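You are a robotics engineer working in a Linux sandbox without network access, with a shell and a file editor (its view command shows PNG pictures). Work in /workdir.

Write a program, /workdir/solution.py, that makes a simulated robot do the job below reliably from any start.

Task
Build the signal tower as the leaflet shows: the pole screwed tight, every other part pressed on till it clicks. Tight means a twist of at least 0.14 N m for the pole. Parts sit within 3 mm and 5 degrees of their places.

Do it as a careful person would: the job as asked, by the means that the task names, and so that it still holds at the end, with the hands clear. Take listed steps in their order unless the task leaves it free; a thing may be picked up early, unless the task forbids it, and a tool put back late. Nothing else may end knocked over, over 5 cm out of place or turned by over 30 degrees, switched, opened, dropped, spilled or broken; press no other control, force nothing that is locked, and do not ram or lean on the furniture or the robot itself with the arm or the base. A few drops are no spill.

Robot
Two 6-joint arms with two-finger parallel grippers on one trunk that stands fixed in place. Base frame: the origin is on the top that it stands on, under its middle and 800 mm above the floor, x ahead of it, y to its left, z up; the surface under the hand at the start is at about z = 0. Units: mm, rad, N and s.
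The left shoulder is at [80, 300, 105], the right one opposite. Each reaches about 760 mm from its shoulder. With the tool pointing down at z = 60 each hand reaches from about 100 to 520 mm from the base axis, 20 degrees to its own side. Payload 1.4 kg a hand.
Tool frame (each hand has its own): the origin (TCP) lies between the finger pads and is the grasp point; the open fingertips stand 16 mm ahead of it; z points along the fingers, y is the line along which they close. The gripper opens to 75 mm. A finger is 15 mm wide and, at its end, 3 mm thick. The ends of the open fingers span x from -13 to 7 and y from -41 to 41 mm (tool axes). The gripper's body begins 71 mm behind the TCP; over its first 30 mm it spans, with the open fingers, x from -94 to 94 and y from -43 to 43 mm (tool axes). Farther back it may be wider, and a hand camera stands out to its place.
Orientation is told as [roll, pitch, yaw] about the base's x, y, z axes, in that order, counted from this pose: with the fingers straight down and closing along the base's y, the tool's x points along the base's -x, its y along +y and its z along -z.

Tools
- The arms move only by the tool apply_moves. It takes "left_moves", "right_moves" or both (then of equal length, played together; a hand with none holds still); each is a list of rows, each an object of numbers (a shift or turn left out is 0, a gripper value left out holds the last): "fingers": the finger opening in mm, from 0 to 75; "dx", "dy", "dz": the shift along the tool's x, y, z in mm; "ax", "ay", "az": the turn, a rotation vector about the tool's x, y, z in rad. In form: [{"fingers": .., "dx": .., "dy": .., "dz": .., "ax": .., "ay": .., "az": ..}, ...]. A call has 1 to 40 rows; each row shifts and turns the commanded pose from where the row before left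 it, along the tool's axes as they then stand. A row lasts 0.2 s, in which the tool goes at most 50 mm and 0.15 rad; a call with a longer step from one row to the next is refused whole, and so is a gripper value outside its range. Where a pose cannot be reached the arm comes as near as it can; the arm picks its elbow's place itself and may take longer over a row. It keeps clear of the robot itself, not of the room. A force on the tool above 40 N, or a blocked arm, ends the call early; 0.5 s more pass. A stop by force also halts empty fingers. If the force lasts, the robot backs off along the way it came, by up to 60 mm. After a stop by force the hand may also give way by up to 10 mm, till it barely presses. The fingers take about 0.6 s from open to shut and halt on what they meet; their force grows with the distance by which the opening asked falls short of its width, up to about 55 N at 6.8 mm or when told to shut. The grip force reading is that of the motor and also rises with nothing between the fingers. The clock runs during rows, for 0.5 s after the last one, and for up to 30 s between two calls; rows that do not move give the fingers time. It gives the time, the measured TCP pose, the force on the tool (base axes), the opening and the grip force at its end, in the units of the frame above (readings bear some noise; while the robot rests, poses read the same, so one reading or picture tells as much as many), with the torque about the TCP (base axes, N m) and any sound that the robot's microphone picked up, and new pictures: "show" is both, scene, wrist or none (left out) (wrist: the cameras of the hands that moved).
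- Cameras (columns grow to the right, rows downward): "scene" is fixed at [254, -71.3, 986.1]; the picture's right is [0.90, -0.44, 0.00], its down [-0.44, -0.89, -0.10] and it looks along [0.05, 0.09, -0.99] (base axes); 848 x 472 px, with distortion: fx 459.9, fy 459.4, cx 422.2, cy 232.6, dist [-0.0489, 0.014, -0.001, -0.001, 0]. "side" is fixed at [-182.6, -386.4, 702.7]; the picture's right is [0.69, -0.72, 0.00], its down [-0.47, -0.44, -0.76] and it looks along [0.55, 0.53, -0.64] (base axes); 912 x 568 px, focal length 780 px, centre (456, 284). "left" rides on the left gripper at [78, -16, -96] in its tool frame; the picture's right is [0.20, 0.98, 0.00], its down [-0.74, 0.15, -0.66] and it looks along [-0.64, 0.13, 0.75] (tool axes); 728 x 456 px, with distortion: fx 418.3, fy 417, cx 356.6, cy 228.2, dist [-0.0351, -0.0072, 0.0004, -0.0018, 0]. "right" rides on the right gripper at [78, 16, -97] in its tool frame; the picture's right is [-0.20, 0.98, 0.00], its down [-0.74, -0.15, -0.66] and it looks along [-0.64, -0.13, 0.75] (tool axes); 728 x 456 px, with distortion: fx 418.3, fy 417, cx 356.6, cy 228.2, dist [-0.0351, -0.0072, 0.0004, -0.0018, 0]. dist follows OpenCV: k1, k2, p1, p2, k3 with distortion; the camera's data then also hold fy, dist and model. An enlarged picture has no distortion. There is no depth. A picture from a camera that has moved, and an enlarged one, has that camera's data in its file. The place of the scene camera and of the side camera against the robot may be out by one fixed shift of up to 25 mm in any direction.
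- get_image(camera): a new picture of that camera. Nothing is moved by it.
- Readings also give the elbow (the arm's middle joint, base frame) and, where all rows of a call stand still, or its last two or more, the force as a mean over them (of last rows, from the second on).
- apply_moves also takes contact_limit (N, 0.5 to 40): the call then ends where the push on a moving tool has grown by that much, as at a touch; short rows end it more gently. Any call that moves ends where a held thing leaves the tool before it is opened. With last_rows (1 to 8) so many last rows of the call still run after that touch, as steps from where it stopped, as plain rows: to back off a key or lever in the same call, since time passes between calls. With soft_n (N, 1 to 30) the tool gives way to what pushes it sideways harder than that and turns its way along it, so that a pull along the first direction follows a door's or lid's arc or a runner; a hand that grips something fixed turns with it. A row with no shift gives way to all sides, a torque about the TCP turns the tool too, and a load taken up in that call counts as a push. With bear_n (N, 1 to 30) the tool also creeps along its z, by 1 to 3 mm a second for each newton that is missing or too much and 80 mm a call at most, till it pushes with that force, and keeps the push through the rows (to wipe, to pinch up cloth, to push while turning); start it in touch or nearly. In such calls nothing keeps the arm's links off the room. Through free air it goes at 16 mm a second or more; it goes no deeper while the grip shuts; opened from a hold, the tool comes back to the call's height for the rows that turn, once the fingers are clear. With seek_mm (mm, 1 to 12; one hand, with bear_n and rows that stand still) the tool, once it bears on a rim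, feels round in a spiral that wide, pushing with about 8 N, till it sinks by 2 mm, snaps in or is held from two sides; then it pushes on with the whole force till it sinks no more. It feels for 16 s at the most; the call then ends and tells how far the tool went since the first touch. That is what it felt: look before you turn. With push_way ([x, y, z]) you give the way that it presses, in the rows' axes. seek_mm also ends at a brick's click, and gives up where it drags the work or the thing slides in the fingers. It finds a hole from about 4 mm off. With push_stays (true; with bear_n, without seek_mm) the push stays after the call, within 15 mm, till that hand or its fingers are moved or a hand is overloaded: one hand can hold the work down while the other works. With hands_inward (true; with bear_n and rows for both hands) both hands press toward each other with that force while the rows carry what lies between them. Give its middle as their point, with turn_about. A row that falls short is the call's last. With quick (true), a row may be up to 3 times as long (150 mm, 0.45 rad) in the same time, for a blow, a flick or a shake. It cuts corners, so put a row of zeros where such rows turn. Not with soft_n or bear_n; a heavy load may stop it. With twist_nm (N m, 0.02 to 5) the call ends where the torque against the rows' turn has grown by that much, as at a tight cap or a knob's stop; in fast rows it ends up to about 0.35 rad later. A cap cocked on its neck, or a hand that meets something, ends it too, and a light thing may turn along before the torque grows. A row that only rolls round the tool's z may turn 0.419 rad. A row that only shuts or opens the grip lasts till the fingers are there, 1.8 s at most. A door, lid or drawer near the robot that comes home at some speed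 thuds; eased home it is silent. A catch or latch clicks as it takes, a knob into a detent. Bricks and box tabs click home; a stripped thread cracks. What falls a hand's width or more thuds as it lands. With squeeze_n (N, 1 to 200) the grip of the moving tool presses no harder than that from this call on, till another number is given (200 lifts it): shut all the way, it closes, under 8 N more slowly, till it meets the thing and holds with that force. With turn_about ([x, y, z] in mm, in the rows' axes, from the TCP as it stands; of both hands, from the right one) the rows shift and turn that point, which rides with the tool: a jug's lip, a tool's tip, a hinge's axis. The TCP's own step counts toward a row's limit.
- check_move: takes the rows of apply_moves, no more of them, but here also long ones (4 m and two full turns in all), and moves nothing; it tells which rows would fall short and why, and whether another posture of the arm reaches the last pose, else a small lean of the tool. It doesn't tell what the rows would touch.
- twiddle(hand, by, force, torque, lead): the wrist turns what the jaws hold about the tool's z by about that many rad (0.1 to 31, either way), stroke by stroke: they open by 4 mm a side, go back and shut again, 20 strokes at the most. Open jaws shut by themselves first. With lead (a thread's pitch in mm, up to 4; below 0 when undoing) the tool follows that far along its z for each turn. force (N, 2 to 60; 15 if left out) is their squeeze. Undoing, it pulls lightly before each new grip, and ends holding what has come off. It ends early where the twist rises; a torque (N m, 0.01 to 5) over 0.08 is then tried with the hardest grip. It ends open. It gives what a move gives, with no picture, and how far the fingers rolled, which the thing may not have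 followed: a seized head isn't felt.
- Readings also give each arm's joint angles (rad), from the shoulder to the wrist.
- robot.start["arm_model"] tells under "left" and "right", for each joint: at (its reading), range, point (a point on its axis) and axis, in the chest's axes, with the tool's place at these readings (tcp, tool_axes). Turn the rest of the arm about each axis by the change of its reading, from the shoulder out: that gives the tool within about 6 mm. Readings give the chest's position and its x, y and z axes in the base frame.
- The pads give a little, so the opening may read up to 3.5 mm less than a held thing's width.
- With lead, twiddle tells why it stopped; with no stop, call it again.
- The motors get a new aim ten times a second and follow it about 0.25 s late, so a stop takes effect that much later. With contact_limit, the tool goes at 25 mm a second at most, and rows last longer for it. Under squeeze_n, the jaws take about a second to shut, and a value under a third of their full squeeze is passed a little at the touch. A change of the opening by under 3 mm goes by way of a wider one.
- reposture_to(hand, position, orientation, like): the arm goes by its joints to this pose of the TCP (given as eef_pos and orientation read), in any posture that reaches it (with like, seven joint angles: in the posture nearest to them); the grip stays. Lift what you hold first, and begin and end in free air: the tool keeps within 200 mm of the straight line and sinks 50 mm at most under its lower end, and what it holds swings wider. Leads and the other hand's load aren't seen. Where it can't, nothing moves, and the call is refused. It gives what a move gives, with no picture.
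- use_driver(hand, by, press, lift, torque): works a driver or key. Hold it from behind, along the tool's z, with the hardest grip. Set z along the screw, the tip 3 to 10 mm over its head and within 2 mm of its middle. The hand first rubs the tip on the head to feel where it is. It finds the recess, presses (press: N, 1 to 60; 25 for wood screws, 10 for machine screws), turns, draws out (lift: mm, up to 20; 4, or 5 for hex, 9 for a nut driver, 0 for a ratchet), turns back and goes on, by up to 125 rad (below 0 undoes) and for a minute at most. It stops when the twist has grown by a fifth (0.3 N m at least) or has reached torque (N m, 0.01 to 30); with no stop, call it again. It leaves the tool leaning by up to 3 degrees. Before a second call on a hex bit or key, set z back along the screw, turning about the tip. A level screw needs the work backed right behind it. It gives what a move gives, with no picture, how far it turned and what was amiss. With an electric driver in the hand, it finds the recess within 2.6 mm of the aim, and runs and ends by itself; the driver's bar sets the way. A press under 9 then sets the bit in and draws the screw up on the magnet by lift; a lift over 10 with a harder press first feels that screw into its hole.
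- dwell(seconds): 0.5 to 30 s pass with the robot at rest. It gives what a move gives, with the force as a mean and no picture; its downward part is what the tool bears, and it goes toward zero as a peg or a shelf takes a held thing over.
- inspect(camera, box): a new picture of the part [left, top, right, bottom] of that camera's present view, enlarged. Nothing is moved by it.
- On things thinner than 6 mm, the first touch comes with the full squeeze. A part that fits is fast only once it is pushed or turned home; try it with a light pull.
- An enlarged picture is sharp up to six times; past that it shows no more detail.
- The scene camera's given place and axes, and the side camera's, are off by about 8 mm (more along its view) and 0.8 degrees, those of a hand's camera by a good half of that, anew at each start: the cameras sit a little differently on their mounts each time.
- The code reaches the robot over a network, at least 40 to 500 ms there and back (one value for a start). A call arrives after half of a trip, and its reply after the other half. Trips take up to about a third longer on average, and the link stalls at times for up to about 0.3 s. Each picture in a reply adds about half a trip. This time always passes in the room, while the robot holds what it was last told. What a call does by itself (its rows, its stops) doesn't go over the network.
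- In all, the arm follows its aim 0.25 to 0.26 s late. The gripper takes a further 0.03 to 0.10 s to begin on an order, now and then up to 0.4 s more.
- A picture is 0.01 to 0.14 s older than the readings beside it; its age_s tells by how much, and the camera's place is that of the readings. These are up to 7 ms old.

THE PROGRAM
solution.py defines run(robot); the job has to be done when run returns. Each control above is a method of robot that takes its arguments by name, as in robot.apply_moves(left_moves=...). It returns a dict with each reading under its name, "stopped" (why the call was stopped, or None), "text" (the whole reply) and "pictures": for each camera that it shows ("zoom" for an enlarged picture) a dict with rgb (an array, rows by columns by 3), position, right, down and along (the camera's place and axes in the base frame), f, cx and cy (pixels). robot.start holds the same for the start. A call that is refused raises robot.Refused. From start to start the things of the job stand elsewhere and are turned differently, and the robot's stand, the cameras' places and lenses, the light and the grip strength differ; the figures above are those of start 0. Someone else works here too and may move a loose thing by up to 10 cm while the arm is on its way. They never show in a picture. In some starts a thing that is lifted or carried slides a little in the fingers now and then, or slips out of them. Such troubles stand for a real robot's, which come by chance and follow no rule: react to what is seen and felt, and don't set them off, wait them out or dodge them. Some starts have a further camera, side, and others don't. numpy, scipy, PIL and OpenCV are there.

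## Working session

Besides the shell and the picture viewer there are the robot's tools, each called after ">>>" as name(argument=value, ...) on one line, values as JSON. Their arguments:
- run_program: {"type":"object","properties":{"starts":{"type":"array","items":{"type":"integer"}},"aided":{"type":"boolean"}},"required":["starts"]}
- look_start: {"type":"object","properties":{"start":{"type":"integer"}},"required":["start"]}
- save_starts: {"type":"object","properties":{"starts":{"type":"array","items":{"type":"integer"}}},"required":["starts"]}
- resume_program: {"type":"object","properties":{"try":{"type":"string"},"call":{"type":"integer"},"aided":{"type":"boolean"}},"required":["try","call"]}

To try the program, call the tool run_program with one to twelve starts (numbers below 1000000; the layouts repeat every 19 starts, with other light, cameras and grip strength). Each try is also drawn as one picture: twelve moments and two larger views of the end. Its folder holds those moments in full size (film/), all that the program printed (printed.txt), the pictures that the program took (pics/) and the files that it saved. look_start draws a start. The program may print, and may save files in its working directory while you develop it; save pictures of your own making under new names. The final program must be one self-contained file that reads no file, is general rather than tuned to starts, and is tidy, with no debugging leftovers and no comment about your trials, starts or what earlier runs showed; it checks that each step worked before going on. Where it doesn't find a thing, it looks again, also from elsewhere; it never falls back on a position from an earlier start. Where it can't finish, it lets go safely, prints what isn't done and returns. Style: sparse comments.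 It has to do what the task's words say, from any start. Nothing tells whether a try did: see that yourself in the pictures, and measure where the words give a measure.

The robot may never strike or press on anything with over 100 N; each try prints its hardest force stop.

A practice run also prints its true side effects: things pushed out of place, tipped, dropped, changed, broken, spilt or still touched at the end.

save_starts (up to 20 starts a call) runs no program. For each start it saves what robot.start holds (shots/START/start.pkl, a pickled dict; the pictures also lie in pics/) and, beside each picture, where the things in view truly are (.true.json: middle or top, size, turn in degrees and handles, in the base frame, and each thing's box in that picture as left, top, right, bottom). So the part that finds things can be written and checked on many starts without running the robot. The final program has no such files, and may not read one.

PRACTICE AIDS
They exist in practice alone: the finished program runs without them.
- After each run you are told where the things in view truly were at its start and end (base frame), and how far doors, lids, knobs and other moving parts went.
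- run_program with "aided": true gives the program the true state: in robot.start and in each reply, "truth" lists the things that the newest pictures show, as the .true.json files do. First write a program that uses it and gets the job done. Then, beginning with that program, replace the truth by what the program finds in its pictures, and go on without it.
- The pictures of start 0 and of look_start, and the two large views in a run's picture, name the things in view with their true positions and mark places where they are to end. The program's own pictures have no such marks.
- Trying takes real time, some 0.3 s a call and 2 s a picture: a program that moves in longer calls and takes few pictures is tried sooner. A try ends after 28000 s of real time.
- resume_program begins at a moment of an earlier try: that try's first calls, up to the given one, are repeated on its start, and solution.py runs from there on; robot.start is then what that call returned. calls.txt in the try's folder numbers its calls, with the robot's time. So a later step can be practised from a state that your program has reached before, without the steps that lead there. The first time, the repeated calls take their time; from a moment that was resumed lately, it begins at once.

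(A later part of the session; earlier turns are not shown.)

```bash
cd /workdir && cat src/f_plan.py
```

```text
# ---------------------------------------------------------------- paths and grasps

# Balls that fill a finger (x, z, radius) and the rest of the left hand (x, y, z, radius), in the tool's frame.
FINGER_BALLS = np.array([(5, 14.5, 1.5), (0, 14.5, 1.5), (-5, 14.5, 1.5), (4, 7, 3), (-3, 7, 3), (-10, 7, 3),
                         (3, -2, 4.5), (-6, -2, 4.5), (-15, -2, 4.5), (2, -14, 7), (-12, -14, 7), (-25, -14, 7),
                         (0, -28, 10), (-18, -28, 10), (-36, -28, 10), (-2, -44, 14), (-28, -44, 14), (-54, -44, 14),
                         (-8, -60, 14), (-45, -60, 14), (-80, -60, 14)])
HAND_BALLS = np.array([(-44, 15, -98, 32), (-44, -15, -98, 32), (-5, 0, -98, 30), (-70, 0, -92, 26), (-44, 0, -135, 35),
                       (35, -5, -120, 14), (60, -10, -118, 14), (88, -16, -107, 22)])
# Where a part's axis may cross the pads (x, z, cost), and at which of its heights.
PAD_POINTS = np.array([(0, 5, 0), (0, 10, .8), (-2, 11.5, 1.5), (2, 11.5, 1.5)])
GRIP_HEIGHTS = {POLE: (28, 38), TERMINAL: (17, 22), LAMP: (21, 24), LENS: (23, 29), COVER: (10.5, 12.5)}
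BACK_OFF, HOPELESS, STROKE_STEP = 55., 60., 7.5


def clearance(world, arm, q, opening, without=None):
    """For postures q: the gaps of the hand's, the load's and the links' balls to obstacles, and to the table."""
    shoulder, elbow, wrist, cross, p, R = arm.chain.links(q)
    x, z, r = FINGER_BALLS.T
    balls = [np.c_[x, side * (opening / 2 + r), z, r] for side in (1, -1)] + [HAND_BALLS * [1, arm.side, 1, 1]]
    if arm.held and arm.held[0] is not without:
        shape, hold = arm.held[0].shape, arm.held[1]
        balls += [[(*hold.at(h), shape.radius * 1.15) for h in shape.height * np.array([.3, .7])]]
    balls = np.vstack(balls)
    X = p[..., None, :] + balls[:, :3] @ np.swapaxes(R, -1, -2)
    upper = unit(elbow - shoulder)[..., None, :]
    along = np.clip(((X - shoulder[..., None, :]) * upper).sum(-1, keepdims=True), 0, Chain.UPPER)
    own = length(X - shoulder[..., None, :] - along * upper) - 58
    links = [cross, wrist, *(elbow + k * (wrist - elbow) for k in (0, .25, .5, .75)), (shoulder + elbow) / 2]
    X = np.concatenate([X, np.stack(links, -2)], -2)
    radii = np.r_[balls[:, 3], [45] * len(links)]
    gaps = world.gap(X, without)
    gaps[..., :len(balls)] = np.minimum(gaps[..., :len(balls)], own)
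    return gaps - radii, X[..., 2] - radii


def shifted(arm, q, shift):
    """The posture with the TCP shifted, and the tool leaning outward no more than it must; None if there is none."""
    p, R = arm.pose(q)
    options = arm.joints(p + shift, rot(np.outer(np.radians(np.arange(0, 60, 3)), heading(q[0] - np.pi / 2))) @ R)
    options = options[arm.room(options) > .03]
    return options[0] if len(options) else None


def route(world, arm, goal):
    """Stations to a posture that keep off what is known, and above what may not be."""
    def detours(q):
        vias = [shifted(arm, q, up * UP - back * heading(q[0])) for up, back in zip(*grid((0, 40, 85, 140, 220), (0, 100)))]
        return np.array([q] + [via for via in vias[1:] if via is not None])

    def cost(a, b):
        path = np.linspace(a, b, 18)
        gap, low = (d.min(-1) for d in clearance(world, arm, path, max(arm.opening, arm.grip)))
        tip = np.gradient(arm.pose(path)[0], axis=0)
        way = length(tip) + 6 * length(b - a)
        return (way * (1 + (np.maximum(35 - gap, 0) / 5) ** 2 + 500 * (np.minimum(gap, low) < 2))
                + length(tip[..., :2]) * np.maximum(CLUTTER_TOP - low, 0) / 3).sum(0)

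    first, last = detours(arm.q), detours(goal)
    total = cost(first[:1], first)[:, None] + cost(first[:, None], last[None]) + cost(last, last[:1])
    i, j = np.unravel_index(total.argmin(), total.shape)
    return ([first[i]] if i else []) + ([last[j]] if j else []) + [goal]


def viewpoints(world, arm, target, distances, without=None):
    """Postures from which the hand's camera sees a point above the fingers, and their lines of sight."""
    lean, side, roll, distance = grid(np.radians(np.arange(-5, 62, 8)), np.radians(np.arange(-45, 46, 15)),
                                      np.radians(np.arange(-90, 91, 22.5)), distances)
    R = about(2, bearing(target - arm.chain.base)) @ about(1, -lean) @ about(0, side) @ about(2, roll) @ DOWN
    sight = R @ arm.mount[1] @ unit(np.array([0, -.22, 1]))
    q = arm.joints(target - distance[:, None] * sight - R @ arm.mount[0], R)
    fine = arm.room(q) > .1
    q, sight, distance = q[fine], sight[fine], distance[fine]
    gaps, heights = clearance(world, arm, q, 75.)
    ray = target - sight[:, None] * np.linspace(60, distance, 8).T[..., None]
    fine = (gaps.min(-1) > 25) & (heights.min(-1) > CLUTTER_TOP - 10) & (world.gap(ray, without).min(-1) > 12)
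    return q[fine], sight[fine]


def wide(part):
    """The opening with which the fingers come down around a part."""
    return 2 * part.shape.radius + 15


def holds_of(part):
    """The ways to hold a part, as poses in the tool's frame, and what speaks against each."""
    slant, point, height = grid(np.radians(np.arange(-130, 131, 10)), range(len(PAD_POINTS)), GRIP_HEIGHTS[part.shape])
    axis = np.c_[np.sin(slant), 0 * slant, -np.cos(slant)]
    x, z, cost = PAD_POINTS[point].T
    return Pose(np.c_[x, 0 * x, z] - height[:, None] * axis, axis), cost + (height - height.min()) / 20


def tool_poses(pose, holds, turns):
    """Tool poses, by hold and by turn about the part's axis, that put the held part in a pose."""
    level = unit(np.cross(pose.axis, UP + [1e-3, 0, 0]))
    outer = np.array([np.cross(level, pose.axis), level, pose.axis]).T @ about(2, turns)
    across = unit(np.cross([0, 1, 0], holds.axis))
    inner = np.stack([across, np.cross(holds.axis, across), holds.axis], -2).reshape(-1, 1, 3, 3)
    R = outer @ inner
    return pose.p - (R @ holds.p.reshape(-1, 1, 3, 1))[..., 0], R


def grasp_costs(world, arm, part, p, R, rise):
    """How awkward and how tight each tool pose is, with room to back off and to lift by rise. Also gives the postures."""
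    q = np.array([arm.joints(p + shift, R) for shift in (0, -BACK_OFF / 2 * R[..., 2], -BACK_OFF * R[..., 2], rise * UP)])
    room = arm.room(q).min(0)
    fine, cost = room > .04, np.full(room.shape, np.inf)
    gaps = np.minimum(*clearance(world, arm, q[:2, fine], wide(part), part))
    finger = np.interp(FINGER_BALLS[:, 1], [-40, 7], [14, 4])
    wanted = np.r_[finger, finger, [20] * (gaps.shape[-1] - 2 * len(finger))]
    cost[fine] = (3 * (np.maximum(1 - gaps / wanted, 0) ** 2).sum(-1).max(0) + 25 * (gaps.min((0, -1)) < -1)
                  + 3 * ramp(room[fine], .2, .04) ** 2 + .15 * (q[0, fine, 4:] ** 2).sum(-1))
    return cost, q[0]


def best_grasps(world, arm, part, pose, holds, step=15., rise=30.):
    """For each hold of a part in a pose: the least cost, and the posture that has it."""
    cost, q = grasp_costs(world, arm, part, *tool_poses(pose, holds, np.radians(np.arange(0, 360, step))), rise)
    return cost.min(1), q[np.arange(len(q)), cost.argmin(1)]


def rise_over_tower(world, part, but=None):
    """How far over its seat a part is when it clears the tower's top, parts of one shape left out."""
    return max(pose.p[2] + shape.height for shape, pose in world.tower() if shape is not but) - part.seat


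def mounting_costs(world, arm, part, holds, step=15.):
    """Fingertips that reach lower than the part would land on the tower before it is home."""
    cost, q = best_grasps(world, arm, part, world.seat(part), holds, step, rise_over_tower(world, part) + 25)
    slant = np.degrees(np.arctan2(holds.axis[..., 0], -holds.axis[..., 2]))
    tips = np.minimum(*(((corner - holds.p) * holds.axis).sum(-1) for corner in ([FINGER_EDGE, 0, 16], [FINGER_X[-1], 0, 16])))
    return cost + ((slant + 20) / 45) ** 2 + 2 * ramp(tips, 4.5, 1.5) + HOPELESS * (tips < .5), q


def stagings(world, part):
    """Poses in which a part could be put down on a free bit of the table."""
    spots = np.transpose(grid(np.arange(200, 421, 20.), np.arange(-160, 261, 20.), [0.]))
    room = np.min([world.gap(spots + z * UP, part) for z in (2, 40)], 0)
    tower = length(spots - world.foot)
    merit = np.minimum(room, 70) + np.minimum(tower, 200) / 8 - length(spots - [300, 50, 0]) / 20
    poses = []
    for _ in range(2):
        spot = spots[merit.argmax()]
        merit[length(spots - spot) < 120] -= 100
        poses += [Pose(spot, UP)] + [Pose(spot + part.shape.radius * UP - part.shape.height / 2 * axis, axis)
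                                     for axis in heading(np.radians(np.arange(0, 360, 30)))]
    return poses


def plan_grasp(world, arms, part, pose, failed):
    """The best way to take a part to the tower: (arm, hold, posture, None), or with a pose to put it down in first."""
    holds, own = holds_of(part)
    picks = [best_grasps(world, arm, part, pose, holds) for arm in arms]
    picking = np.array([cost + own + sum(10 * ramp(length(q - other), .6, .2) for other in failed) for cost, q in picks])
    picking[np.isnan(picking)] = np.inf
    mounting = np.array([mounting_costs(world, arm, part, holds)[0] for arm in arms])
    plans = [(picking + mounting, None)]
    if plans[0][0].min() > 16:
        for staging in stagings(world, part):
            there = np.array([best_grasps(world, arm, part, staging, holds, 30. if staging.tilt < 45 else 180.)[0] for arm in arms])
            toll = 8 + 8 * (part.shape is (LAMP if staging.tilt < 45 else COVER))
            plans.append((picking + there + toll + min((there + own + mounting).min(), 40), staging))
    cost, staging = min(plans, key=lambda plan: plan[0].min())
    if cost.min() > 2 * HOPELESS:
        raise Setback("no hand can get at it")
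    a, h = np.unravel_index(cost.argmin(), cost.shape)
    return arms[a], Pose(holds.p[h], holds.axis[h]), picks[a][1][h], staging


def plan_strokes(world, arms, pole):
    """The arm, and its tool poses from the start to the end of the longest clockwise stroke around the pole."""
    slant = np.radians(np.arange(-40, 41, 10))
    axis = np.c_[np.sin(slant), 0 * slant, -np.cos(slant)]
    p, R = tool_poses(pole, Pose([0, 0, 5] - 34 * axis, axis), -np.radians(np.arange(0, 720, STROKE_STEP)))
    strokes = []
    for arm in arms:
        cost, q = grasp_costs(world, arm, STACK[0], p, R, 0.)
        steady = (np.maximum(cost[:, 1:], cost[:, :-1]) < 5) & (abs(np.diff(q, axis=1)).max(-1) < .3)
        for h, row in enumerate(steady):
            for run, in ndimage.find_objects(ndimage.label(row)[0]):
                span = slice(run.start, min(run.stop, run.start + 28) + 1)
                strokes.append((span.stop - span.start - 12 * abs(slant[h]), arm, p[h, span], R[h, span]))
    if not strokes:
        raise Setback("no hand has room to turn the pole")
    return max(strokes, key=lambda stroke: stroke[0])[1:]
```

```bash
cd /workdir && cat src/g_build.py
```

```text
# ---------------------------------------------------------------- the job

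PARKED = np.array([1.55, -.25, 1.75, .9, 0, 0])
POLE_UNSCREWED, TIGHT_TWIST = 5.3, .2
PRESSES = (5, 9, 13, 18, 24)
HOPS = np.vstack([np.zeros(3), 2.7 * heading(np.radians([0, 180, 60, 240, 120, 300])), 5 * heading(np.arange(10) * 1.9), np.zeros(3)])


class Builder:
    def __init__(self, robot):
        self.robot = robot
        self.arms = [Arm(robot, "left"), Arm(robot, "right")]
        self.world = World(self.arms)
        self.on_tower, self.upset, self.turned = False, False, 0.
        self.setbacks, self.tried_grasps, self.tried_sights = 0, [], []

    def go(self, arm, q, fingers=None):
        """To a posture through free air, with the other arm out of the way."""
        for other in self.arms:
            if other is not arm:
                self.park(other)
        arm.play(route(self.world, arm, q), fingers)
        arm.synchronise()

    def park(self, arm):
        goal = PARKED * [arm.side, 1, 1, 1, 1, 1] + arm.offsets
        if abs(arm.q - goal).max() > .1:
            arm.play(route(self.world, arm, goal))
            arm.synchronise()

    def survey(self):
        for arm in sorted(self.arms, key=lambda arm: -arm.pose()[0][2]):
            self.park(arm)
        in_hand = [arm.held[0] for arm in self.arms if arm.held]
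        self.world.update(top_view(self.robot), [part for part in STACK if part not in self.world.built + in_hand])
        if BASE not in self.world.leads:
            raise Setback("the foot is not in sight")

    # ------------------------------------------------------------ calibration

    def calibrate(self):
        """Both hands look at the foot from many sides; that shows how their true poses differ from the read ones."""
        world = self.world
        self.survey()
        before = world.leads[BASE][1].p
        sightings, tips = zip(*map(self.tour, self.arms))
        foot, miss = calibrate(self.arms, sum(sightings, []), tips)
        self.survey()
        if miss > 7 or length(world.leads[BASE][1].p - before) > 4:
            for arm in self.arms:
                arm.adjust(0 * ARM_SPREAD)
            raise Setback("the foot was moved")
        world.foot = foot
        world.register(before, foot)

    def tour(self, arm, count=7):
        """Gives an arm's sightings of the foot, and where its camera sees the fingertips."""
        foot = Pose(self.world.foot, UP)
        postures, sights = viewpoints(self.world, arm, foot.at(10), (250, 310, 380))
        postures = postures[sights[:, 2] < -.5]
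        if len(postures) < 2 * count:
            raise Setback("the foot can't be looked at")
        spread = postures * [3, 2, 2, 1.5, 1.3, .7]
        chosen = [self.setbacks * 7 % len(spread) if self.setbacks else length(spread - spread.mean(0)).argmin()]
        while len(chosen) < count + 4:
            chosen.append(length(spread[:, None] - spread[chosen]).min(1).argmax())
        sightings, views = [], []
        while chosen and len(sightings) < count:
            self.go(arm, postures[chosen.pop(abs(postures[chosen[:count - len(sightings)]] - arm.q).max(1).argmin())], 75)
            views.append(arm.look())
            score, pose = refind(views[-1], BASE, foot, 85, (-20, -10, 0, 10, 20), reach=4)
            if score > .4:
                view = arm.look(pose.at(10), 72)
                screws = find_screws(view, fit(view, FOOT, pose))
                sightings += [(arm, arm.read, *screws)] if screws else []
        if len(sightings) < count - 2:
            raise Setback("the foot is not where it was")
        return sightings, find_tips(views, *arm.mount, 75.)

    # ------------------------------------------------------------ finding and taking a part

    def look_around_tower(self, arm, at=None, half=None, without=None):
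        """A picture in which the parts of the tower, all but one, are known to hide what is behind them."""
        view = arm.look(at, half)
        view.blockers += [solid(part.shape, self.world.seat(part)) for part in self.world.built[1:] if part is not without]
        return view

    def inspect(self, part, guess):
        """Looks at a part closely, from up to three sides. Gives its pose, or None if it isn't there."""
        shape, views, poses = part.shape, [], []
        for _ in range(3):
            middle, options = guess.at(shape.height / 2), []
            for arm in self.arms:
                q, sight = viewpoints(self.world, arm, middle, (190, 230, 290), part)
                cost = (2 * abs(sight[:, 2] + .78) + 4 * ramp(abs(sight @ guess.axis), .3 if guess.tilt > 60 else .78, 1)
                        + length(arm.pose(q)[0] - middle) / 100 + .3 * length(q[:, 4:]) + .5 * length(q - arm.q)
                        + sum(5 * ramp(sight @ other, .75, 1) for other in self.tried_sights[-4:]))
                options += [(c, arm, posture) for c, posture in zip(cost, q)]
            if not options:
                return None
            _, arm, q = min(options, key=lambda option: option[0])
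            self.go(arm, q, 75)
            view = self.look_around_tower(arm, middle, shape.radius + 40, part)
            views.append(view)
            self.tried_sights.append(unit(middle - view.t))
            spot = middle - resting_height(shape, guess.axis) * UP
            found = search(view, part, [spot], 32, (0, 20, 45, 70, 90, 180), 5, close=True)
            found = [pose for _, pose in found[:4] if abs((pose.at(shape.height / 2) - middle)[2]) < 30]
            poses += [polish(view, part, [pose])[1] for pose in found[:1]] + found[1:]
            if not poses:
                return None
            scores = np.array([[likeness(v, part, fit(v, shape, pose, 3., spread=(2, 2, 2), tilt_spread=.5)) for v in views]
                               for pose in poses]).mean(1) + [.03 * pose.axis[2] for pose in poses]
            best, guess = scores.max(), poses[scores.argmax()]
            rival = max([score for score, pose in zip(scores, poses) if degrees_between(pose.axis, guess.axis) > 12], default=0)
            if best < .35:
                return None
            if best > .78 - .08 * len(views) and best - rival > .07 and abs(self.tried_sights[-1] @ guess.axis) < .9:
                break
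        return guess if best > .45 else None

    def sweep(self, part):
        """Looks over the table with the hands' cameras, first where the tower hides it from above."""
        world, half = self.world, part.shape.height / 2
        spots = [world.foot + [20, 90, 0], world.foot + [20, -90, 0], *np.transpose(grid((400., 220.), (280, 60, -160), [0]))]
        for spot in spots:
            options = [(sight[2] + .1 * length(q - arm.q), arm, q) for arm in self.arms
                       for q, sight in zip(*viewpoints(world, arm, spot, (300, 380)))]
            if options:
                _, arm, q = min(options, key=lambda option: option[0])
                self.go(arm, q, 75)
                for score, guess in search_all(self.look_around_tower(arm), part, thorough=True)[:1]:
                    pose = score > .35 and world.gap(guess.at(half), part) > -10 and self.inspect(part, guess)
                    if pose:
                        return pose

    def locate(self, part):
        world, half = self.world, part.shape.height / 2
        if self.on_tower:
            self.on_tower = False
            pose = self.inspect(part, Pose(world.seat(part).at(4), UP))
            if pose:
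                return pose
        _, lead = world.leads.get(part, (0, None))
        pose = lead and self.inspect(part, Pose(world.real(lead.p), lead.axis))
        if pose:
            world.register(lead.at(half), pose.at(half))
            return pose
        world.leads.pop(part, None)
        world.misses.append((part, lead.at(half) if lead else np.zeros(3)))
        pose = sum(missed is part for missed, _ in world.misses) % 3 == 0 and self.sweep(part)
        if not pose:
            raise Setback("it is not in sight")
        return pose

    def pick(self, arm, part, pose, hold, q):
        shape, (p, R) = part.shape, arm.pose(q)
        self.tried_grasps.append(q)
        self.go(arm, arm.joints(p - BACK_OFF * R[:, 2], R), wide(part))
        view = arm.look(pose.at(shape.height / 2), shape.height / 2 + shape.radius + 5)
        score, found = refind(view, part, pose, 10, prior=pose, spread=(4, 4, 2), tilt_spread=2.)
        if score < .45 or likeness(view, part, found) < .3:
            self.tried_grasps.pop()
            raise Setback("it is no longer there")
        R = turn_between(pose.axis, found.axis) @ R
        p = found.p - R @ hold.p
        arm.glide(p - 25 * R[:, 2], R, 3., step=12.)
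        if arm.glide(p, R, 2.) > 3.5:
            raise Setback("the fingers met something")
        arm.fingers(0, squeeze_n=200)
        arm.fingers(0)
        if not arm.grips(shape):
            raise Setback("the grasp missed")
        arm.held = part, found.within(*arm.pose())
        self.world.leads.pop(part, None)
        arm.glide(p + 30 * UP, R)
        self.check_hold(arm)
        self.tried_grasps.pop()

    def check_hold(self, arm):
        """Measures how the part sits in the fingers now. It can only have slid or turned along the pads."""
        (part, hold), (p, R), opening = arm.held, arm.pose(), arm.opening
        shape, half = part.shape, part.shape.height / 2
        if not arm.grips(shape):
            raise Setback("it slipped out")
        view = arm.look(p + R @ hold.at(half), half + shape.radius + 5)
        view.t, view.R, view.blockers = (view.t - p) @ R, R.T @ view.R, [lambda X: in_fingers(X, opening, 1.)]
        axis = unit(hold.axis * [1, 0, 1])
        hold = Pose(hold.at(half) * [1, 0, 1] - half * axis, axis)
        starts = [hold, climb(view, part, slide(view, part, [hold], 14)[0][1])]
        score, found = polish(view, part, starts, prior=hold, spread=(3, .7, 3), tilt_spread=(.5, 8.))
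        axis = unit(found.axis * [1, 0, 1])
        arm.held = part, Pose(found.at(half) - half * axis, axis) if score > .4 else hold

    def let_go(self, arm, opening):
        arm.fingers(opening)
        arm.held = None
        self.back_off(arm)

    def back_off(self, arm):
        p, R = arm.pose()
        for shift in ([40 * UP] if arm.held else []) + [-BACK_OFF * R[:, 2], -BACK_OFF / 2 * R[:, 2]]:
            if arm.room(arm.line(p + shift, R)).min() > -.01:
                return arm.glide(p + shift, R, step=12.)

    def put_down(self, arm, poses):
        part, hold = arm.held
        cost, q, pose = min(((*best_grasps(self.world, arm, part, pose, hold), pose) for pose in poses), key=lambda o: o[0][0])
        if cost[0] > HOPELESS:
            raise Setback("there is no place to put it down")
        p, R = arm.pose(q[0])
        self.go(arm, arm.joints(p + 30 * UP, R))
        arm.glide(p - UP, R, step=4.)
        self.let_go(arm, wide(part))
        return pose

    def fetch(self, part):
        """Takes a part so that it can go on the tower, if need be by putting it down the right way round first."""
        pose = self.locate(part)
        for _ in range(4):
            arm, hold, q, staging = plan_grasp(self.world, self.arms, part, pose, self.tried_grasps)
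            self.pick(arm, part, pose, hold, q)
            if staging is None:
                return arm
            self.tried_sights = []
            pose = self.inspect(part, self.put_down(arm, [staging]))
            if pose is None:
                raise Setback("it rolled away")
        raise Setback("it can't be turned the right way round")

    # ------------------------------------------------------------ putting a part on

    def sight_tower(self, arm, p, R):
        """From near a tool pose: measures where the tower stands, by its topmost wide part. Gives how far off that was."""
        world = self.world
        anchor = [part for part in world.built if part.shape.radius > 20][-1]
        seat, above = world.seat(anchor), world.tower()[world.built.index(anchor) + 1:]

        def blockers(q):
            held = [(arm.held[0].shape, arm.held[1].out_of(*arm.pose(q)))] if arm.held else []
            return [solid(*thing, 2.) for thing in above + held]

        def merit(shift):
            q = arm.joints(p + shift, R)
            if arm.room(q) < .02 or np.min(clearance(world, arm, q, arm.grip if not arm.held else arm.opening)) < 3:
                return -9 - length(shift)
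            eye = arm.eye(q)
            eye.blockers += blockers(q)
            return min(eye.share_seen(anchor.shape, seat), .7) - length(shift) / 250

        level = unit(np.cross(R[:, 1], UP))
        shift = max((a * level + b * R[:, 1] + c * UP for a, b, c in zip(*grid((0, -30, 30, -60, 60), (0, -40, 40), (0, 20)))), key=merit)
        self.go(arm, arm.joints(p + shift, R))
        if arm.held:
            self.check_hold(arm)
        view = arm.look(seat.at(anchor.shape.height / 2), anchor.shape.radius + 25)
        view.blockers += blockers(arm.q)
        score, pose = refind(view, anchor, seat, 20, prior=seat, spread=(15, 15, 1.5), tilt_spread=.5)
        if score < .45:
            raise Setback("the tower is not where it was")
        off = pose.at(anchor.shape.height / 2) - seat.at(anchor.shape.height / 2)
        world.foot = world.foot + off * [1, 1, 0]
        return off

    def mount(self, arm):
        """Sets the held part on the tower and presses until it clicks; the pole is only set on its stud."""
        world, (part, hold) = self.world, arm.held
        cost, q = mounting_costs(world, arm, part, hold, 5.)
        if cost[0] > HOPELESS / 2 or self.setbacks % 3 == 2 and self.on_tower:
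            self.on_tower = False
            self.put_down(arm, stagings(world, part))
            raise Setback("it sits badly in the fingers")
        (p, R), rise = arm.pose(q[0]), rise_over_tower(world, part)
        off = self.sight_tower(arm, p + (rise + 18) * UP, R)
        hold, rest = arm.held[1], POLE_UNSCREWED * (part.shape is POLE)
        R = turn_between(R @ hold.axis, UP) @ R
        p = world.seat(part).at(rest + off[2] / 2) - R @ hold.p
        self.on_tower, arm.latched = True, False
        arm.glide(p + (rise - rest + 12) * UP, R, 3., step=12.)
        try:
            self.feel_home(arm, part, p, R, rise_over_tower(world, part, LAMP) - rest)
        except Setback:
            if not arm.latched:
                raise
        world.built.append(part)
        arm.play([arm.q])
        self.let_go(arm, wide(part))
        if not (self.stands(arm, part, rest) and (arm.latched or part.shape is POLE)):
            world.built.pop()
            raise Setback("it came off again")
        self.on_tower, self.turned = False, 0.

    def feel_home(self, arm, part, p, R, entry):
        """Lowers the part to the tool pose p, R. Where it lands on a rim, which is entry mm higher, it hops to a spot nearby."""
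        for hop in HOPS @ about(2, bearing(np.cross(R[:, 1], UP))).T:
            arm.glide(p + hop + (entry + 4) * UP, R)
            arm.glide(p + hop, R, step=4.)
            for force in PRESSES:
                if arm.latched:
                    return
                here = arm.pose()[0]
                arm.play([arm.loaded(arm.joints(np.r_[here[:2], p[2]], R), self.world.seat(part).p, -force * UP)], step=12.)
                height = arm.pose()[0][2] - p[2]
                if arm.latched or (part.shape is POLE and abs(height) < entry / 2):
                    return
                if height < -5:
                    raise Setback("nothing is under it")
                if height > entry / 2 + 1 or part.shape is POLE:
                    break
        raise Setback("it doesn't go in")

    def stands(self, arm, part, rest):
        """Whether a part that was just let go is seen on the tower."""
        half, seat = part.shape.height / 2, Pose(self.world.seat(part).at(rest), UP)
        view = arm.look(seat.at(half), half + part.shape.radius + 5)
        if refind(view, part, seat, 4, prior=seat, spread=(3, 3, 3), tilt_spread=1.5)[0] > .5:
            return True
        pose = self.inspect(part, seat)
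        return pose is not None and length(pose.at(half) - seat.at(half)) < 12 and pose.tilt < 10

    def stroke(self, arm, way, at):
        """Goes round the pole from way[at] to the first posture, grips, and turns. Gives where it ended, and the twists."""
        arm.play(way[at::-1])
        arm.synchronise()
        arm.glide(*arm.pose(way[0]), 2.)
        arm.fingers(0, squeeze_n=34 if self.turned < 4 * 360 else 50)
        arm.fingers(0)
        if not arm.grips(POLE):
            raise Setback("the fingers missed the pole")
        pressing, twists = [arm.loaded(q, self.world.seat(STACK[0]).p, -4 * UP) for q in way], []
        for at in range(2, len(way), 2):
            arm.play(pressing[at - 1:at + 1])
            twists.append(arm.reply[arm.name + "_moment"][2])
            if tight(twists):
                break
        arm.play([arm.q])
        arm.fingers(wide(STACK[0]))
        return at, twists

    def screw(self):
        """Turns the pole stroke by stroke. The squeeze is such that the fingers slip before the thread could strip."""
        world, pole = self.world, STACK[0]
        if self.setbacks:
            self.survey()
        arm, p, R = plan_strokes(world, self.arms, Pose(world.seat(pole).at(POLE_UNSCREWED / 2), UP))
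        at = middle = len(p) // 2
        arm.grip = wide(pole)
        p = p + self.sight_tower(arm, p[at] - BACK_OFF * R[at, :, 2], R[at]) * [1, 1, 0]
        arm.glide(p[at] - BACK_OFF * R[at, :, 2], R[at], step=12.)
        arm.glide(p[at], R[at], 2.)
        way, twists, limit = arm.joints(p, R), [], self.turned + 5 * 360
        while not tight(twists) and self.turned < limit:
            at, twists = self.stroke(arm, way, at)
            self.turned += at * STROKE_STEP
        crossed = self.turned < 1.5 * 360
        while crossed and self.turned > -90:
            back, _ = self.stroke(arm, way[::-1], len(way) - 1 - at)
            at, self.turned = len(way) - 1 - back, self.turned - back * STROKE_STEP
        arm.play(way[np.linspace(at, middle, abs(at - middle) + 1).round().astype(int)])
        self.back_off(arm)
        if crossed or not tight(twists):
            raise Setback("the thread has not caught")

    # ------------------------------------------------------------ the whole job

    def recover(self):
        """After a setback: opens hands that hold nothing, and brings the arms into free air."""
        for arm in self.arms:
            if arm.held:
                arm.fingers(0)
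                if arm.held[0] in self.world.built or not arm.grips(arm.held[0].shape):
                    arm.held = None
            if abs(arm.q[0]) < 1.4:
                if not arm.held:
                    arm.fingers(min(75, max(arm.grip, arm.opening + 15)))
                self.back_off(arm)

    def add(self, part):
        if part not in self.world.built:
            self.survey()
            self.mount(next((arm for arm in self.arms if arm.held), None) or self.fetch(part))

    def stand_clear(self):
        for arm in self.arms:
            if arm.held:
                self.put_down(arm, stagings(self.world, arm.held[0]))
        for arm in self.arms:
            self.park(arm)

    def persist(self, name, step, tries):
        self.tried_grasps, self.tried_sights = [], []
        for self.setbacks in range(tries):
            try:
                if self.upset:
                    self.upset = False
                    self.recover()
                step()
                return True
            except (Setback, self.robot.Refused) as setback:
                print(f"{name}: {setback}")
                self.upset = True
        return False

    def build(self):
        steps = [("finding the foot", self.calibrate, 4)]
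        steps += [(f"putting on the {part.name}", lambda part=part: self.add(part), 10) for part in STACK]
        steps.insert(2, ("screwing the pole tight", self.screw, 4))
        while steps and self.persist(*steps[0]):
            steps.pop(0)
        self.persist("standing clear", self.stand_clear, 3)
        print("Not done: " + ", ".join(name for name, _, _ in steps) if steps else "The tower is built.")


def tight(twists):
    """The twist readings bear the joints' friction, so it takes several high ones in a row."""
    high = [twist > TIGHT_TWIST for twist in twists[-3:]]
    return high == [True] * 3 or (high[-2:] == [True] * 2 and twists[-1] > 1.35 * TIGHT_TWIST)


def run(robot):
    Builder(robot).build()
```

```bash
cd /workdir && cat src/xdev.py tr.sh mk.sh; ./mk.sh src/xdev.py; python -c "import solution" && echo ok
```

```text
# ======== development hooks
import builtins, pickle, time, traceback, sys
np.set_printoptions(precision=1, suppress=True, linewidth=200)
_T = {}; _LOG = []; _B = []; _N = [0]
def trace(*a):
    with open('trace.txt', 'a') as f: builtins.print(*a, file=f)
def print(*a):
    builtins.print(*a); trace('!!!!', *a)
class _Count:
    def __init__(s, robot): s.r = robot; s.start = robot.start; s.Refused = robot.Refused
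    def __getattr__(s, k):
        def f(**kw):
            _N[0] += 1; r = getattr(s.r, k)(**kw)
            for t in r.get('truth') or []: _T[t['name']] = t
            return r
        return f
def _caller(n=2):
    f = sys._getframe(n); out = []
    while f and len(out) < 2:
        if f.f_code.co_name not in ('glide', 'fingers', 'go', 'wrapped', '<genexpr>', '<lambda>', '<listcomp>'): out.append(f.f_code.co_name)
        f = f.f_back
    return '<'.join(out)
def _wrap(owner, name, after):
    old = owner[name] if isinstance(owner, dict) else getattr(owner, name)
    def wrapped(*a, **k):
        out = None; t = time.process_time()
        try:
            out = old(*a, **k); return out
        finally:
            try: after(out, time.process_time() - t, *a, **k)
            except Exception: trace(traceback.format_exc())
    owner.__setitem__(name, wrapped) if isinstance(owner, dict) else setattr(owner, name, wrapped)
def _played(out, t, a, *r, **k):
    r = a.reply; h = a.name; p, R = a.pose()
    more = [l for l in r['text'].split('\n') if l and not l.startswith(('left_', 'right_', 'time_s', 'chest', 'left joints', 'right joints', 'truth', 'head'))]
    trace(f"  #{_N[0]} {r['time_s']:.0f}s {h[0]} {_caller(3)}", p, 'lag', np.round(1000 * (a.aim - a.read)).astype(int), 'F', r[h + '_wrist_force'], 'Mz', r[h + '_moment'][2], 'op', r[h + '_opening'], r[h + '_gripper_force'], r['stopped'] or '', more or '')
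_wrap(Arm, 'play', _played)
_V = []
def _keep(v, tag):
    v.n = len(_V); _V.append(0); v.marks = []
    pickle.dump((tag, dict(rgb=cv2.imencode('.png', v.rgb)[1], f=v.f[0], fy=v.f[1], cx=v.c[0], cy=v.c[1]), v.t, v.R, v.extra), open('views.pkl', 'ab'))
def _looked(v, t, a, *r, **k):
    v.extra = dict(arm=a.name, q=a.q, read=a.read, pose=a.pose(), opening=a.opening, held=a.held and (a.held[0].name, a.held[1].p, a.held[1].axis), call=_N[0]); _keep(v, _caller(3))
_wrap(Arm, 'look', _looked)
def _topped(v, t, *a, **k): v.extra = dict(call=_N[0], truth=dict(_T)); _keep(v, 'top')
_wrap(globals(), 'top_view', _topped)
def _truth(part):
    t = _T.get({'foot': 'tower foot'}.get(part.name, part.name.replace(' lamp', ' plug-in lamp')))
    return t and (np.array(t['centre']), t['tilt'])
def _mark(v, shape, pose):
    if hasattr(v, 'n'): pickle.dump((v.n, [k for k, s in globals().items() if s is shape and k.isupper()][0], pose.p, pose.axis), open('marks.pkl', 'ab'))
def _refound(out, t, v, part, pose, *a, **k):
    _mark(v, part.shape, out[1]); trace(f'    view {v.n} refind {part.name} {t:.1f}s', out[1].p - pose.p, f'turned {degrees_between(out[1].axis, pose.axis):.1f} edges {out[0]:.2f} like {likeness(v, part, out[1]):.2f}')
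_wrap(globals(), 'refind', _refound)
_P = [0]
def _polished(out, t, *a, **k): _P[0] = out[0]
_wrap(globals(), 'polish', _polished)
def _searched(out, t, v, part, *a, **k):
    if out and k.get('close'): _mark(v, part.shape, out[0][1]); trace(f'    view {v.n} search {part.name} {t:.1f}s', [(round(float(s), 2), round(float(p.tilt))) for s, p in out[:5]])
_wrap(globals(), 'search', _searched)
def _updated(out, t, w, v, parts):
    trace(f'  survey view {v.n} {t:.0f}s foot', w.foot, 'leaflet', w.leaflet[0], 'gain', np.round(w.gain, 3))
    for part, (s, pose) in w.leads.items(): _mark(v, part.shape, pose)
    trace('    ', ' | '.join(f'{part.name} {s:.2f} {w.real(pose.at(part.shape.height / 2))[:2].round().astype(int)} {pose.tilt:.0f}' for part, (s, pose) in w.leads.items()))
_wrap(World, 'update', _updated)
def _inspected(out, t, b, part, guess):
    trace('  inspect', part.name, out and (out.at(part.shape.height / 2), round(out.tilt), out.at(part.shape.height / 2) - guess.at(part.shape.height / 2)), 'truth', _truth(part))
_wrap(Builder, 'inspect', _inspected)
def _slant(h): return round(float(np.degrees(np.arctan2(h.axis[0], -h.axis[2]))), 1)
def _planned(out, t, w, arms, part, pose, failed):
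    if out:
        arm, hold, q, st = out; trace(f'  plan {part.name} {t:.1f}s', arm.name, 'slant', _slant(hold), hold.p, 'q', np.degrees(q).round(), 'pick', best_grasps(w, arm, part, pose, hold)[0], 'mount', mounting_costs(w, arm, part, hold)[0], st and ('staging', st.p, st.axis))
_wrap(globals(), 'plan_grasp', _planned)
_oldhold = Builder.check_hold
def check_hold(b, arm):
    part, h0 = arm.held; _oldhold(b, arm); h1 = arm.held[1]
    trace(f'    view {len(_V) - 1} hold', h1.at(part.shape.height / 2) - h0.at(part.shape.height / 2), 'slant', _slant(h0), '->', _slant(h1), 'y', h1.p[1].round(1), f'edges {_P[0]:.2f}')
    P = h1.out_of(*arm.pose()); pickle.dump((len(_V) - 1, [k for k, s in globals().items() if s is part.shape and k.isupper()][0], P.p, P.axis), open('marks.pkl', 'ab'))
Builder.check_hold = check_hold
def _calibrated(out, t, arms, sight, tips):
    trace(f'  calibrated {t:.1f}s foot', out[0], 'truth', _truth(BASE), 'n', len(sight), 'worst', round(out[1], 1))
    for a in arms: trace('    ', a.name, np.degrees(a.offsets), a.mount_error[:3], np.degrees(a.mount_error[3:]), round(a.zoom, 3))
_wrap(globals(), 'calibrate', _calibrated)
_oldfeel = Builder.feel_home
def feel_home(b, arm, part, p, R, entry):
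    n = _N[0]; trace('  target', p, 'entry', entry)
    try: _oldfeel(b, arm, part, p, R, entry)
    finally:
        d = arm.pose()[0] - p; L = about(2, bearing(np.cross(R[:, 1], UP)))
        trace('  HOME', part.name, arm.name, 'calls', _N[0] - n, 'latched', arm.latched, 'off', d @ L, 'slant', _slant(arm.held[1]), 'q', np.degrees(arm.q).round())
Builder.feel_home = feel_home
def _stroked(out, t, *a):
    if out: trace('  strokes', out[0].name, 7.5 * (len(out[1]) - 1), 'deg, lean', degrees_between(-out[2][0][:, 2], UP).round())
_wrap(globals(), 'plan_strokes', _stroked)
_run = run
def run(robot):
    t = time.time()
    try: _run(_Count(robot))
    except Exception: trace(traceback.format_exc()); raise
    finally: trace('END calls', _N[0], 'cpu', round(time.process_time()), 'real', round(time.time() - t))
#!/bin/bash
# tr.sh RUN START [from-pattern] [n]
f=$(ls -d runs/$(printf %03d $1)_start$2)/trace.txt
if [ -n "$3" ]; then grep -m1 -n -- "$3" $f | cut -d: -f1 | { read n; sed -n "$((n-${5:-0})),$((n+${4:-40}))p" $f; }; else cat $f; fi | sed -E 's/ +/ /g; s/\[ /[/g; s/ \]/]/g' | cut -c1-${W:-190}
#!/bin/bash
# mk.sh extra files...
cd /workdir; cat src/[a-w]_*.py "$@" > solution.py; python3 -m py_compile solution.py
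ok
```

>>> run_program(starts=[7], aided=true)

```text
start 7: the program ran to its end; ended at 1270 s after 555 calls; force stops 0; side effects: none; picture: runs/021_start7/film.png
truly, at the start (base frame, mm): tower foot middle [290.0, 73.0, 17.0], turned -101.0 degrees; pole middle [478.0, 306.0, 43.0], turned -120.0 degrees; terminal unit middle [484.0, 178.0, 26.0], turned 114.0 degrees; green plug-in lamp middle [397.0, 183.0, 16.0], turned -91.0 degrees; green lens middle [284.0, -39.0, 24.0], turned -4.0 degrees; yellow plug-in lamp middle [351.0, 310.0, 28.0], turned 124.0 degrees; yellow lens middle [214.0, -52.0, 30.0], turned 101.0 degrees; red plug-in lamp middle [321.0, 234.0, 28.0], turned 56.0 degrees; red lens middle [374.0, -197.0, 36.0], turned -74.0 degrees; top cover middle [213.0, 214.0, 17.0], turned -41.0 degrees; clear spacer middle [390.0, -295.0, 16.0], turned -90.0 degrees; clear spacer middle [390.0, -295.0, 9.0], turned -90.0 degrees; white diode module middle [390.0, -351.0, 25.0], turned -90.0 degrees; resistor module middle [363.0, -323.0, 10.0], turned 0.0 degrees; lamp board middle [360.0, 266.0, 12.0], turned -90.0 degrees; power lead middle [355.0, -250.0, 10.0]
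truly, at the end (base frame, mm): tower foot middle [290.0, 73.0, 17.0], turned -101.0 degrees; pole middle [290.0, 73.0, 54.0], turned -172.0 degrees; terminal unit middle [290.0, 73.0, 92.0], turned 97.0 degrees; green plug-in lamp middle [290.0, 73.0, 118.0], turned -73.0 degrees; green lens middle [290.0, 73.0, 130.0], turned -33.0 degrees; yellow plug-in lamp middle [290.0, 73.0, 160.0], turned 71.0 degrees; yellow lens middle [290.0, 73.0, 172.0], turned 117.0 degrees; red plug-in lamp middle [290.0, 73.0, 203.0], turned 19.0 degrees; red lens middle [290.0, 73.0, 214.0], turned -35.0 degrees; top cover middle [290.0, 73.0, 241.0], turned -76.0 degrees; fan switch module middle [251.0, 590.0, 16.0], turned -90.0 degrees; speed knob middle [251.0, 534.0, 25.0], turned to -0.0 degrees (shut 0.0, open 180.0); speed control module middle [251.0, 534.0, 10.0], turned -90.0 degrees; battery block middle [279.0, 632.0, 16.0], turned -90.0 degrees; three-stud link middle [279.0, 506.0, 16.0], turned 0.0 degrees; three-stud link middle [307.0, 590.0, 16.0], turned -90.0 degrees
truly, parts that move: speed knob turns from 0 (shut) to 180 (open) degrees: -0 at the start, -0 to -0 on the way, -0 at the end; fan switch slides from 0 (shut) to 6 (open) mm: 0 at the start, 0 to 0 on the way, 0 at the end; fan turns from 0 (shut) to 360 (open) degrees: -0 at the start, -0 to -0 on the way, -0 at the end; slide switch slides from 0 (shut) to 6 (open) mm: 0 at the start, 0 to 0 on the way, 0 at the end
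putting on the top cover: it is no longer there
putting on the top cover: it is no longer there
putting on the top cover: it is no longer there
The tower is built.
```

```bash
cd /workdir && grep -E "HOME|calibrated|!!!!|END|inspect|strokes| hold |plan " runs/021_start7/trace.txt | sed -E 's/ +/ /g; s/\[ /[/g; s/ \]/]/g' | cut -c1-200
```

```text
 calibrated 1.1s foot [293.3 72.9 0.] truth (array([290., 73., 17.]), 0) n 14 worst 2.0
 #80 182s l inspect<locate [452.9 302.1 107.6] lag [3 21 -22 -6 1 -6] F [-2.0, 0.3, -2.1] Mz 0.01 op 75.0 0.1 
 inspect pole (array([478.5, 309.3, 45.3]), 0, array([-3.9, 1.4, 7.9])) truth (array([478., 306., 43.]), 0)
 plan pole 0.7s left slant -20.0 [9.6 0. 31.3] q [1. 25. 91. 44. 2. 5.] pick [0.] mount [0.] None
 view 33 hold [-1. -0.4 2.1] slant -19.8 -> -20.1 y -0.0 edges 0.70
 view 34 hold [0. 0. 0.1] slant -20.1 -> -20.2 y 0.0 edges 0.79
 HOME pole left calls 3 latched False off [-2. 1.2 0.5] slant -20.2 q [-43. 4. 115. 42. -1. -2.]
 strokes left 210.0 deg, lean 0.0
 #237 468s l inspect<locate [448.7 181.6 86.9] lag [-4 13 -32 15 4 1] F [-1.9, 0.3, -0.6] Mz 0.02 op 74.8 0.1 
 inspect terminal unit (array([487.8, 180.4, 27.6]), 19, array([2.9, 6.8, 1.1])) truth (array([484., 178., 26.]), 19)
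 plan terminal unit 0.6s left slant -20.0 [5.8 0. 21.] q [-22. 37. 77. 52. 14. -14.] pick [0.] mount [0.2] None
 view 41 hold [0.2 0.8 0.9] slant -20.0 -> -19.8 y 0.0 edges 0.80
 view 42 hold [-0. -0. 0.] slant -19.8 -> -19.7 y 0.0 edges 0.78
 HOME terminal unit left calls 11 latched True off [-1.8 2. 1.6] slant -19.7 q [-43. 4. 106. 51. -1. -2.]
 #276 549s l inspect<locate [367.7 193.8 91.9] lag [0 5 17 -14 3 -3] F [-0.7, 0.3, -0.4] Mz 0.01 op 74.8 0.2 
 inspect green lamp (array([400.8, 184.6, 16.2]), 0, array([2.3, -3.6, -5.8])) truth (array([397., 183., 16.]), 0)
 plan green lamp 0.7s left slant -20.0 [8.2 0. 27.6] q [-16. 15. 108. 42. -14. -46.] pick [0.1] mount [0.2] None
 view 48 hold [-1.7 -0.7 0.4] slant -19.8 -> -21.4 y 0.1 edges 0.75
 view 49 hold [0. 0. -0.] slant -21.4 -> -21.8 y 0.2 edges 0.77
 HOME green lamp left calls 3 latched True off [-0.3 0.6 -0.1] slant -21.8 q [-43. 0. 103. 56. -1. -2.]
 #308 611s r inspect<locate [292.9 -66.3 98.9] lag [6 4 9 -1 8 3] F [0.6, -0.1, 1.0] Mz -0.03 op 74.8 0.0 
 inspect green lens (array([285.4, -38. , 25.3]), 1, array([-7.2, -0.7, -4.9])) truth (array([284., -39., 24.]), 0)
 plan green lens 0.6s left slant -20.0 [9.9 0. 32.3] q [-57. 25. 94. 46. 13. 40.] pick [0.1] mount [0.] None
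 view 55 hold [-1.1 0.9 0.6] slant -20.0 -> -19.8 y -0.0 edges 0.78
 view 56 hold [0.5 0. -0.4] slant -19.8 -> -20.3 y -0.0 edges 0.80
 HOME green lens left calls 3 latched True off [-2.2 -0.7 0.5] slant -20.3 q [-43. 2. 99. 59. -1. -2.]
 #341 689s l inspect<locate [332.2 311.5 93.6] lag [-6 5 11 8 0 1] F [0.8, 0.0, 1.4] Mz -0.01 op 74.9 0.1 
 inspect yellow lamp (array([351.9, 311.1, 28.4]), 1, array([1.6, -3.1, 6.7])) truth (array([351., 310., 28.]), 0)
 plan yellow lamp 0.6s left slant -30.0 [10.5 0. 28.2] q [1. -11. 136. 25. 5. 6.] pick [0.] mount [0.1] None
 view 62 hold [0. -0.2 0.8] slant -29.5 -> -31.0 y -0.0 edges 0.76
 view 63 hold [-0.2 0.1 0.3] slant -31.0 -> -31.5 y 0.1 edges 0.73
 HOME yellow lamp left calls 2 latched True off [0.1 0. 1.1] slant -31.5 q [-43. -9. 104. 53. -1. -2.]
 #371 753s r inspect<locate [214.9 -82.8 98.5] lag [6 5 11 -10 4 -7] F [1.3, -0.2, 1.0] Mz 0.0 op 74.8 0.0 
 inspect yellow lens (array([216. , -50.3, 30.9]), 15, array([-2.4, -1.6, -1.])) truth (array([214., -52., 30.]), 15)
 plan yellow lens 0.8s left slant -30.0 [11.5 0. 24.9] q [-67. 1. 135. -1. 5. 5.] pick [0.] mount [0.] None
 view 69 hold [-2. 0.5 0.8] slant -30.2 -> -29.5 y -0.2 edges 0.82
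 view 70 hold [-0.1 -0. 0.2] slant -29.5 -> -29.7 y -0.2 edges 0.72
 HOME yellow lens left calls 3 latched True off [-1.7 -1.7 0.5] slant -29.7 q [-43. -6. 100. 56. -1. -2.]
 #404 836s l inspect<locate [302.6 235.1 92.4] lag [1 6 5 14 3 0] F [0.8, 0.3, 1.4] Mz -0.03 op 75.1 0.0 
 inspect red lamp (array([324.3, 234.5, 26.7]), 0, array([3. , -0.3, 5.])) truth (array([321., 234., 28.]), 0)
 plan red lamp 0.4s left slant -30.0 [10.5 0. 28.2] q [-14. -16. 139. 27. 4. 6.] pick [0.] mount [0.1] None
 view 76 hold [0. 1. 0.6] slant -29.6 -> -30.5 y 0.2 edges 0.81
 view 77 hold [0.1 0. -0.1] slant -30.5 -> -31.3 y 0.2 edges 0.77
 HOME red lamp left calls 2 latched True off [-0.6 0.1 1.5] slant -31.3 q [-43. -6. 92. 63. -1. -2.]
 #434 891s r inspect<locate [358.8 -201.8 101.8] lag [-6 12 3 -8 -4 9] F [-0.9, -0.6, 1.0] Mz -0.01 op 74.8 0.1 
 inspect red lens (array([375.3, -198.9, 35.8]), 1, array([-9. , 0.5, 5.4])) truth (array([374., -197., 36.]), 0)
 plan red lens 0.6s right slant -40.0 [14.8 0. 22.6] q [17. -10. 140. 10. 2. 3.] pick [0.] mount [0.2] None
 view 83 hold [-0.5 -0.3 0.2] slant -40.4 -> -41.2 y -0.2 edges 0.73
 view 84 hold [-0. -0.1 0.2] slant -41.2 -> -41.6 y -0.3 edges 0.73
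 HOME red lens right calls 3 latched True off [-0.9 1.9 -0.5] slant -41.6 q [58. 9. 81. 49. 2. 2.]
 #466 969s l inspect<locate [203.5 203.2 94.7] lag [-7 -9 7 9 2 6] F [2.1, 0.5, 1.2] Mz -0.01 op 74.6 0.1 
 #469 984s l inspect<locate [198.9 246.3 115.5] lag [-9 13 8 -8 -2 11] F [0.2, -0.5, 1.1] Mz 0.01 op 74.6 0.1 
 #472 1002s l park<inspect [58.3 616.3 227.7] lag [-7 9 -18 -5 9 15] F [0.4, -1.7, -0.5] Mz -0.02 op 74.6 0.0 
 #474 1011s r inspect<locate [212.1 138.1 101.5] lag [0 13 2 -5 1 3] F [-0.2, 1.5, 1.1] Mz -0.02 op 75.1 0.0 
 inspect top cover (array([218.9, 217.3, 7.1]), 25, array([10.6, 6.8, -16.2])) truth (array([213., 214., 17.]), 21)
 plan top cover 2.2s left slant -60.0 [12.8 0. 17.8] q [-5. -39. 157. 44. -36. -81.] pick [37.9] mount [0.8] None
!!!! putting on the top cover: it is no longer there
 #491 1078s l inspect<locate [227.2 233.8 89.7] lag [-2 -4 4 8 -5 -13] F [-0.2, 0.1, -0.7] Mz 0.04 op 74.4 0.1 
 inspect top cover (array([215.3, 213.7, 15.7]), 15, array([6.9, 3.2, -7.6])) truth (array([213., 214., 17.]), 21)
 plan top cover 0.7s right slant -40.0 [10. 0. 21.1] q [76. 34. 88. 19. 1. 26.] pick [0.] mount [0.2] None
!!!! putting on the top cover: it is no longer there
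 #508 1134s l inspect<locate [235.5 236.2 92.5] lag [-9 18 4 -8 -8 11] F [0.9, 1.4, 0.3] Mz -0.01 op 74.4 0.0 
 #511 1146s l inspect<locate [167.2 186.9 110.3] lag [-8 -3 6 -3 7 1] F [1.4, -1.5, 1.0] Mz 0.04 op 74.4 0.0 
 inspect top cover (array([214.2, 213.1, 15.6]), 12, array([-1.2, -0.6, -7.7])) truth (array([213., 214., 17.]), 21)
 plan top cover 0.7s right slant -40.0 [10. 0. 21.1] q [75. 31. 96. 9. 1. 17.] pick [0.] mount [0.2] None
!!!! putting on the top cover: it is no longer there
 #530 1211s r inspect<locate [183. 132.3 91.] lag [-2 -6 6 -13 -1 2] F [1.0, 1.5, -0.8] Mz -0.02 op 75.0 0.1 
 inspect top cover (array([221.3, 220.6, 17.9]), 22, array([7.2, 7.5, -5.4])) truth (array([213., 214., 17.]), 21)
 plan top cover 0.6s right slant -40.0 [10. 0. 21.1] q [77. 32. 95. 8. -3. 30.] pick [0.4] mount [0.2] None
 view 102 hold [0.2 -3.1 -1.4] slant -40.4 -> -40.1 y -0.5 edges 0.70
 view 103 hold [0.2 0.1 -0.2] slant -40.1 -> -40.2 y -0.3 edges 0.68
 HOME top cover right calls 3 latched True off [0.3 -0.4 -1.6] slant -40.2 q [58. 15. 63. 62. 2. 2.]
!!!! The tower is built.
END calls 555 cpu 352 real 1226
```

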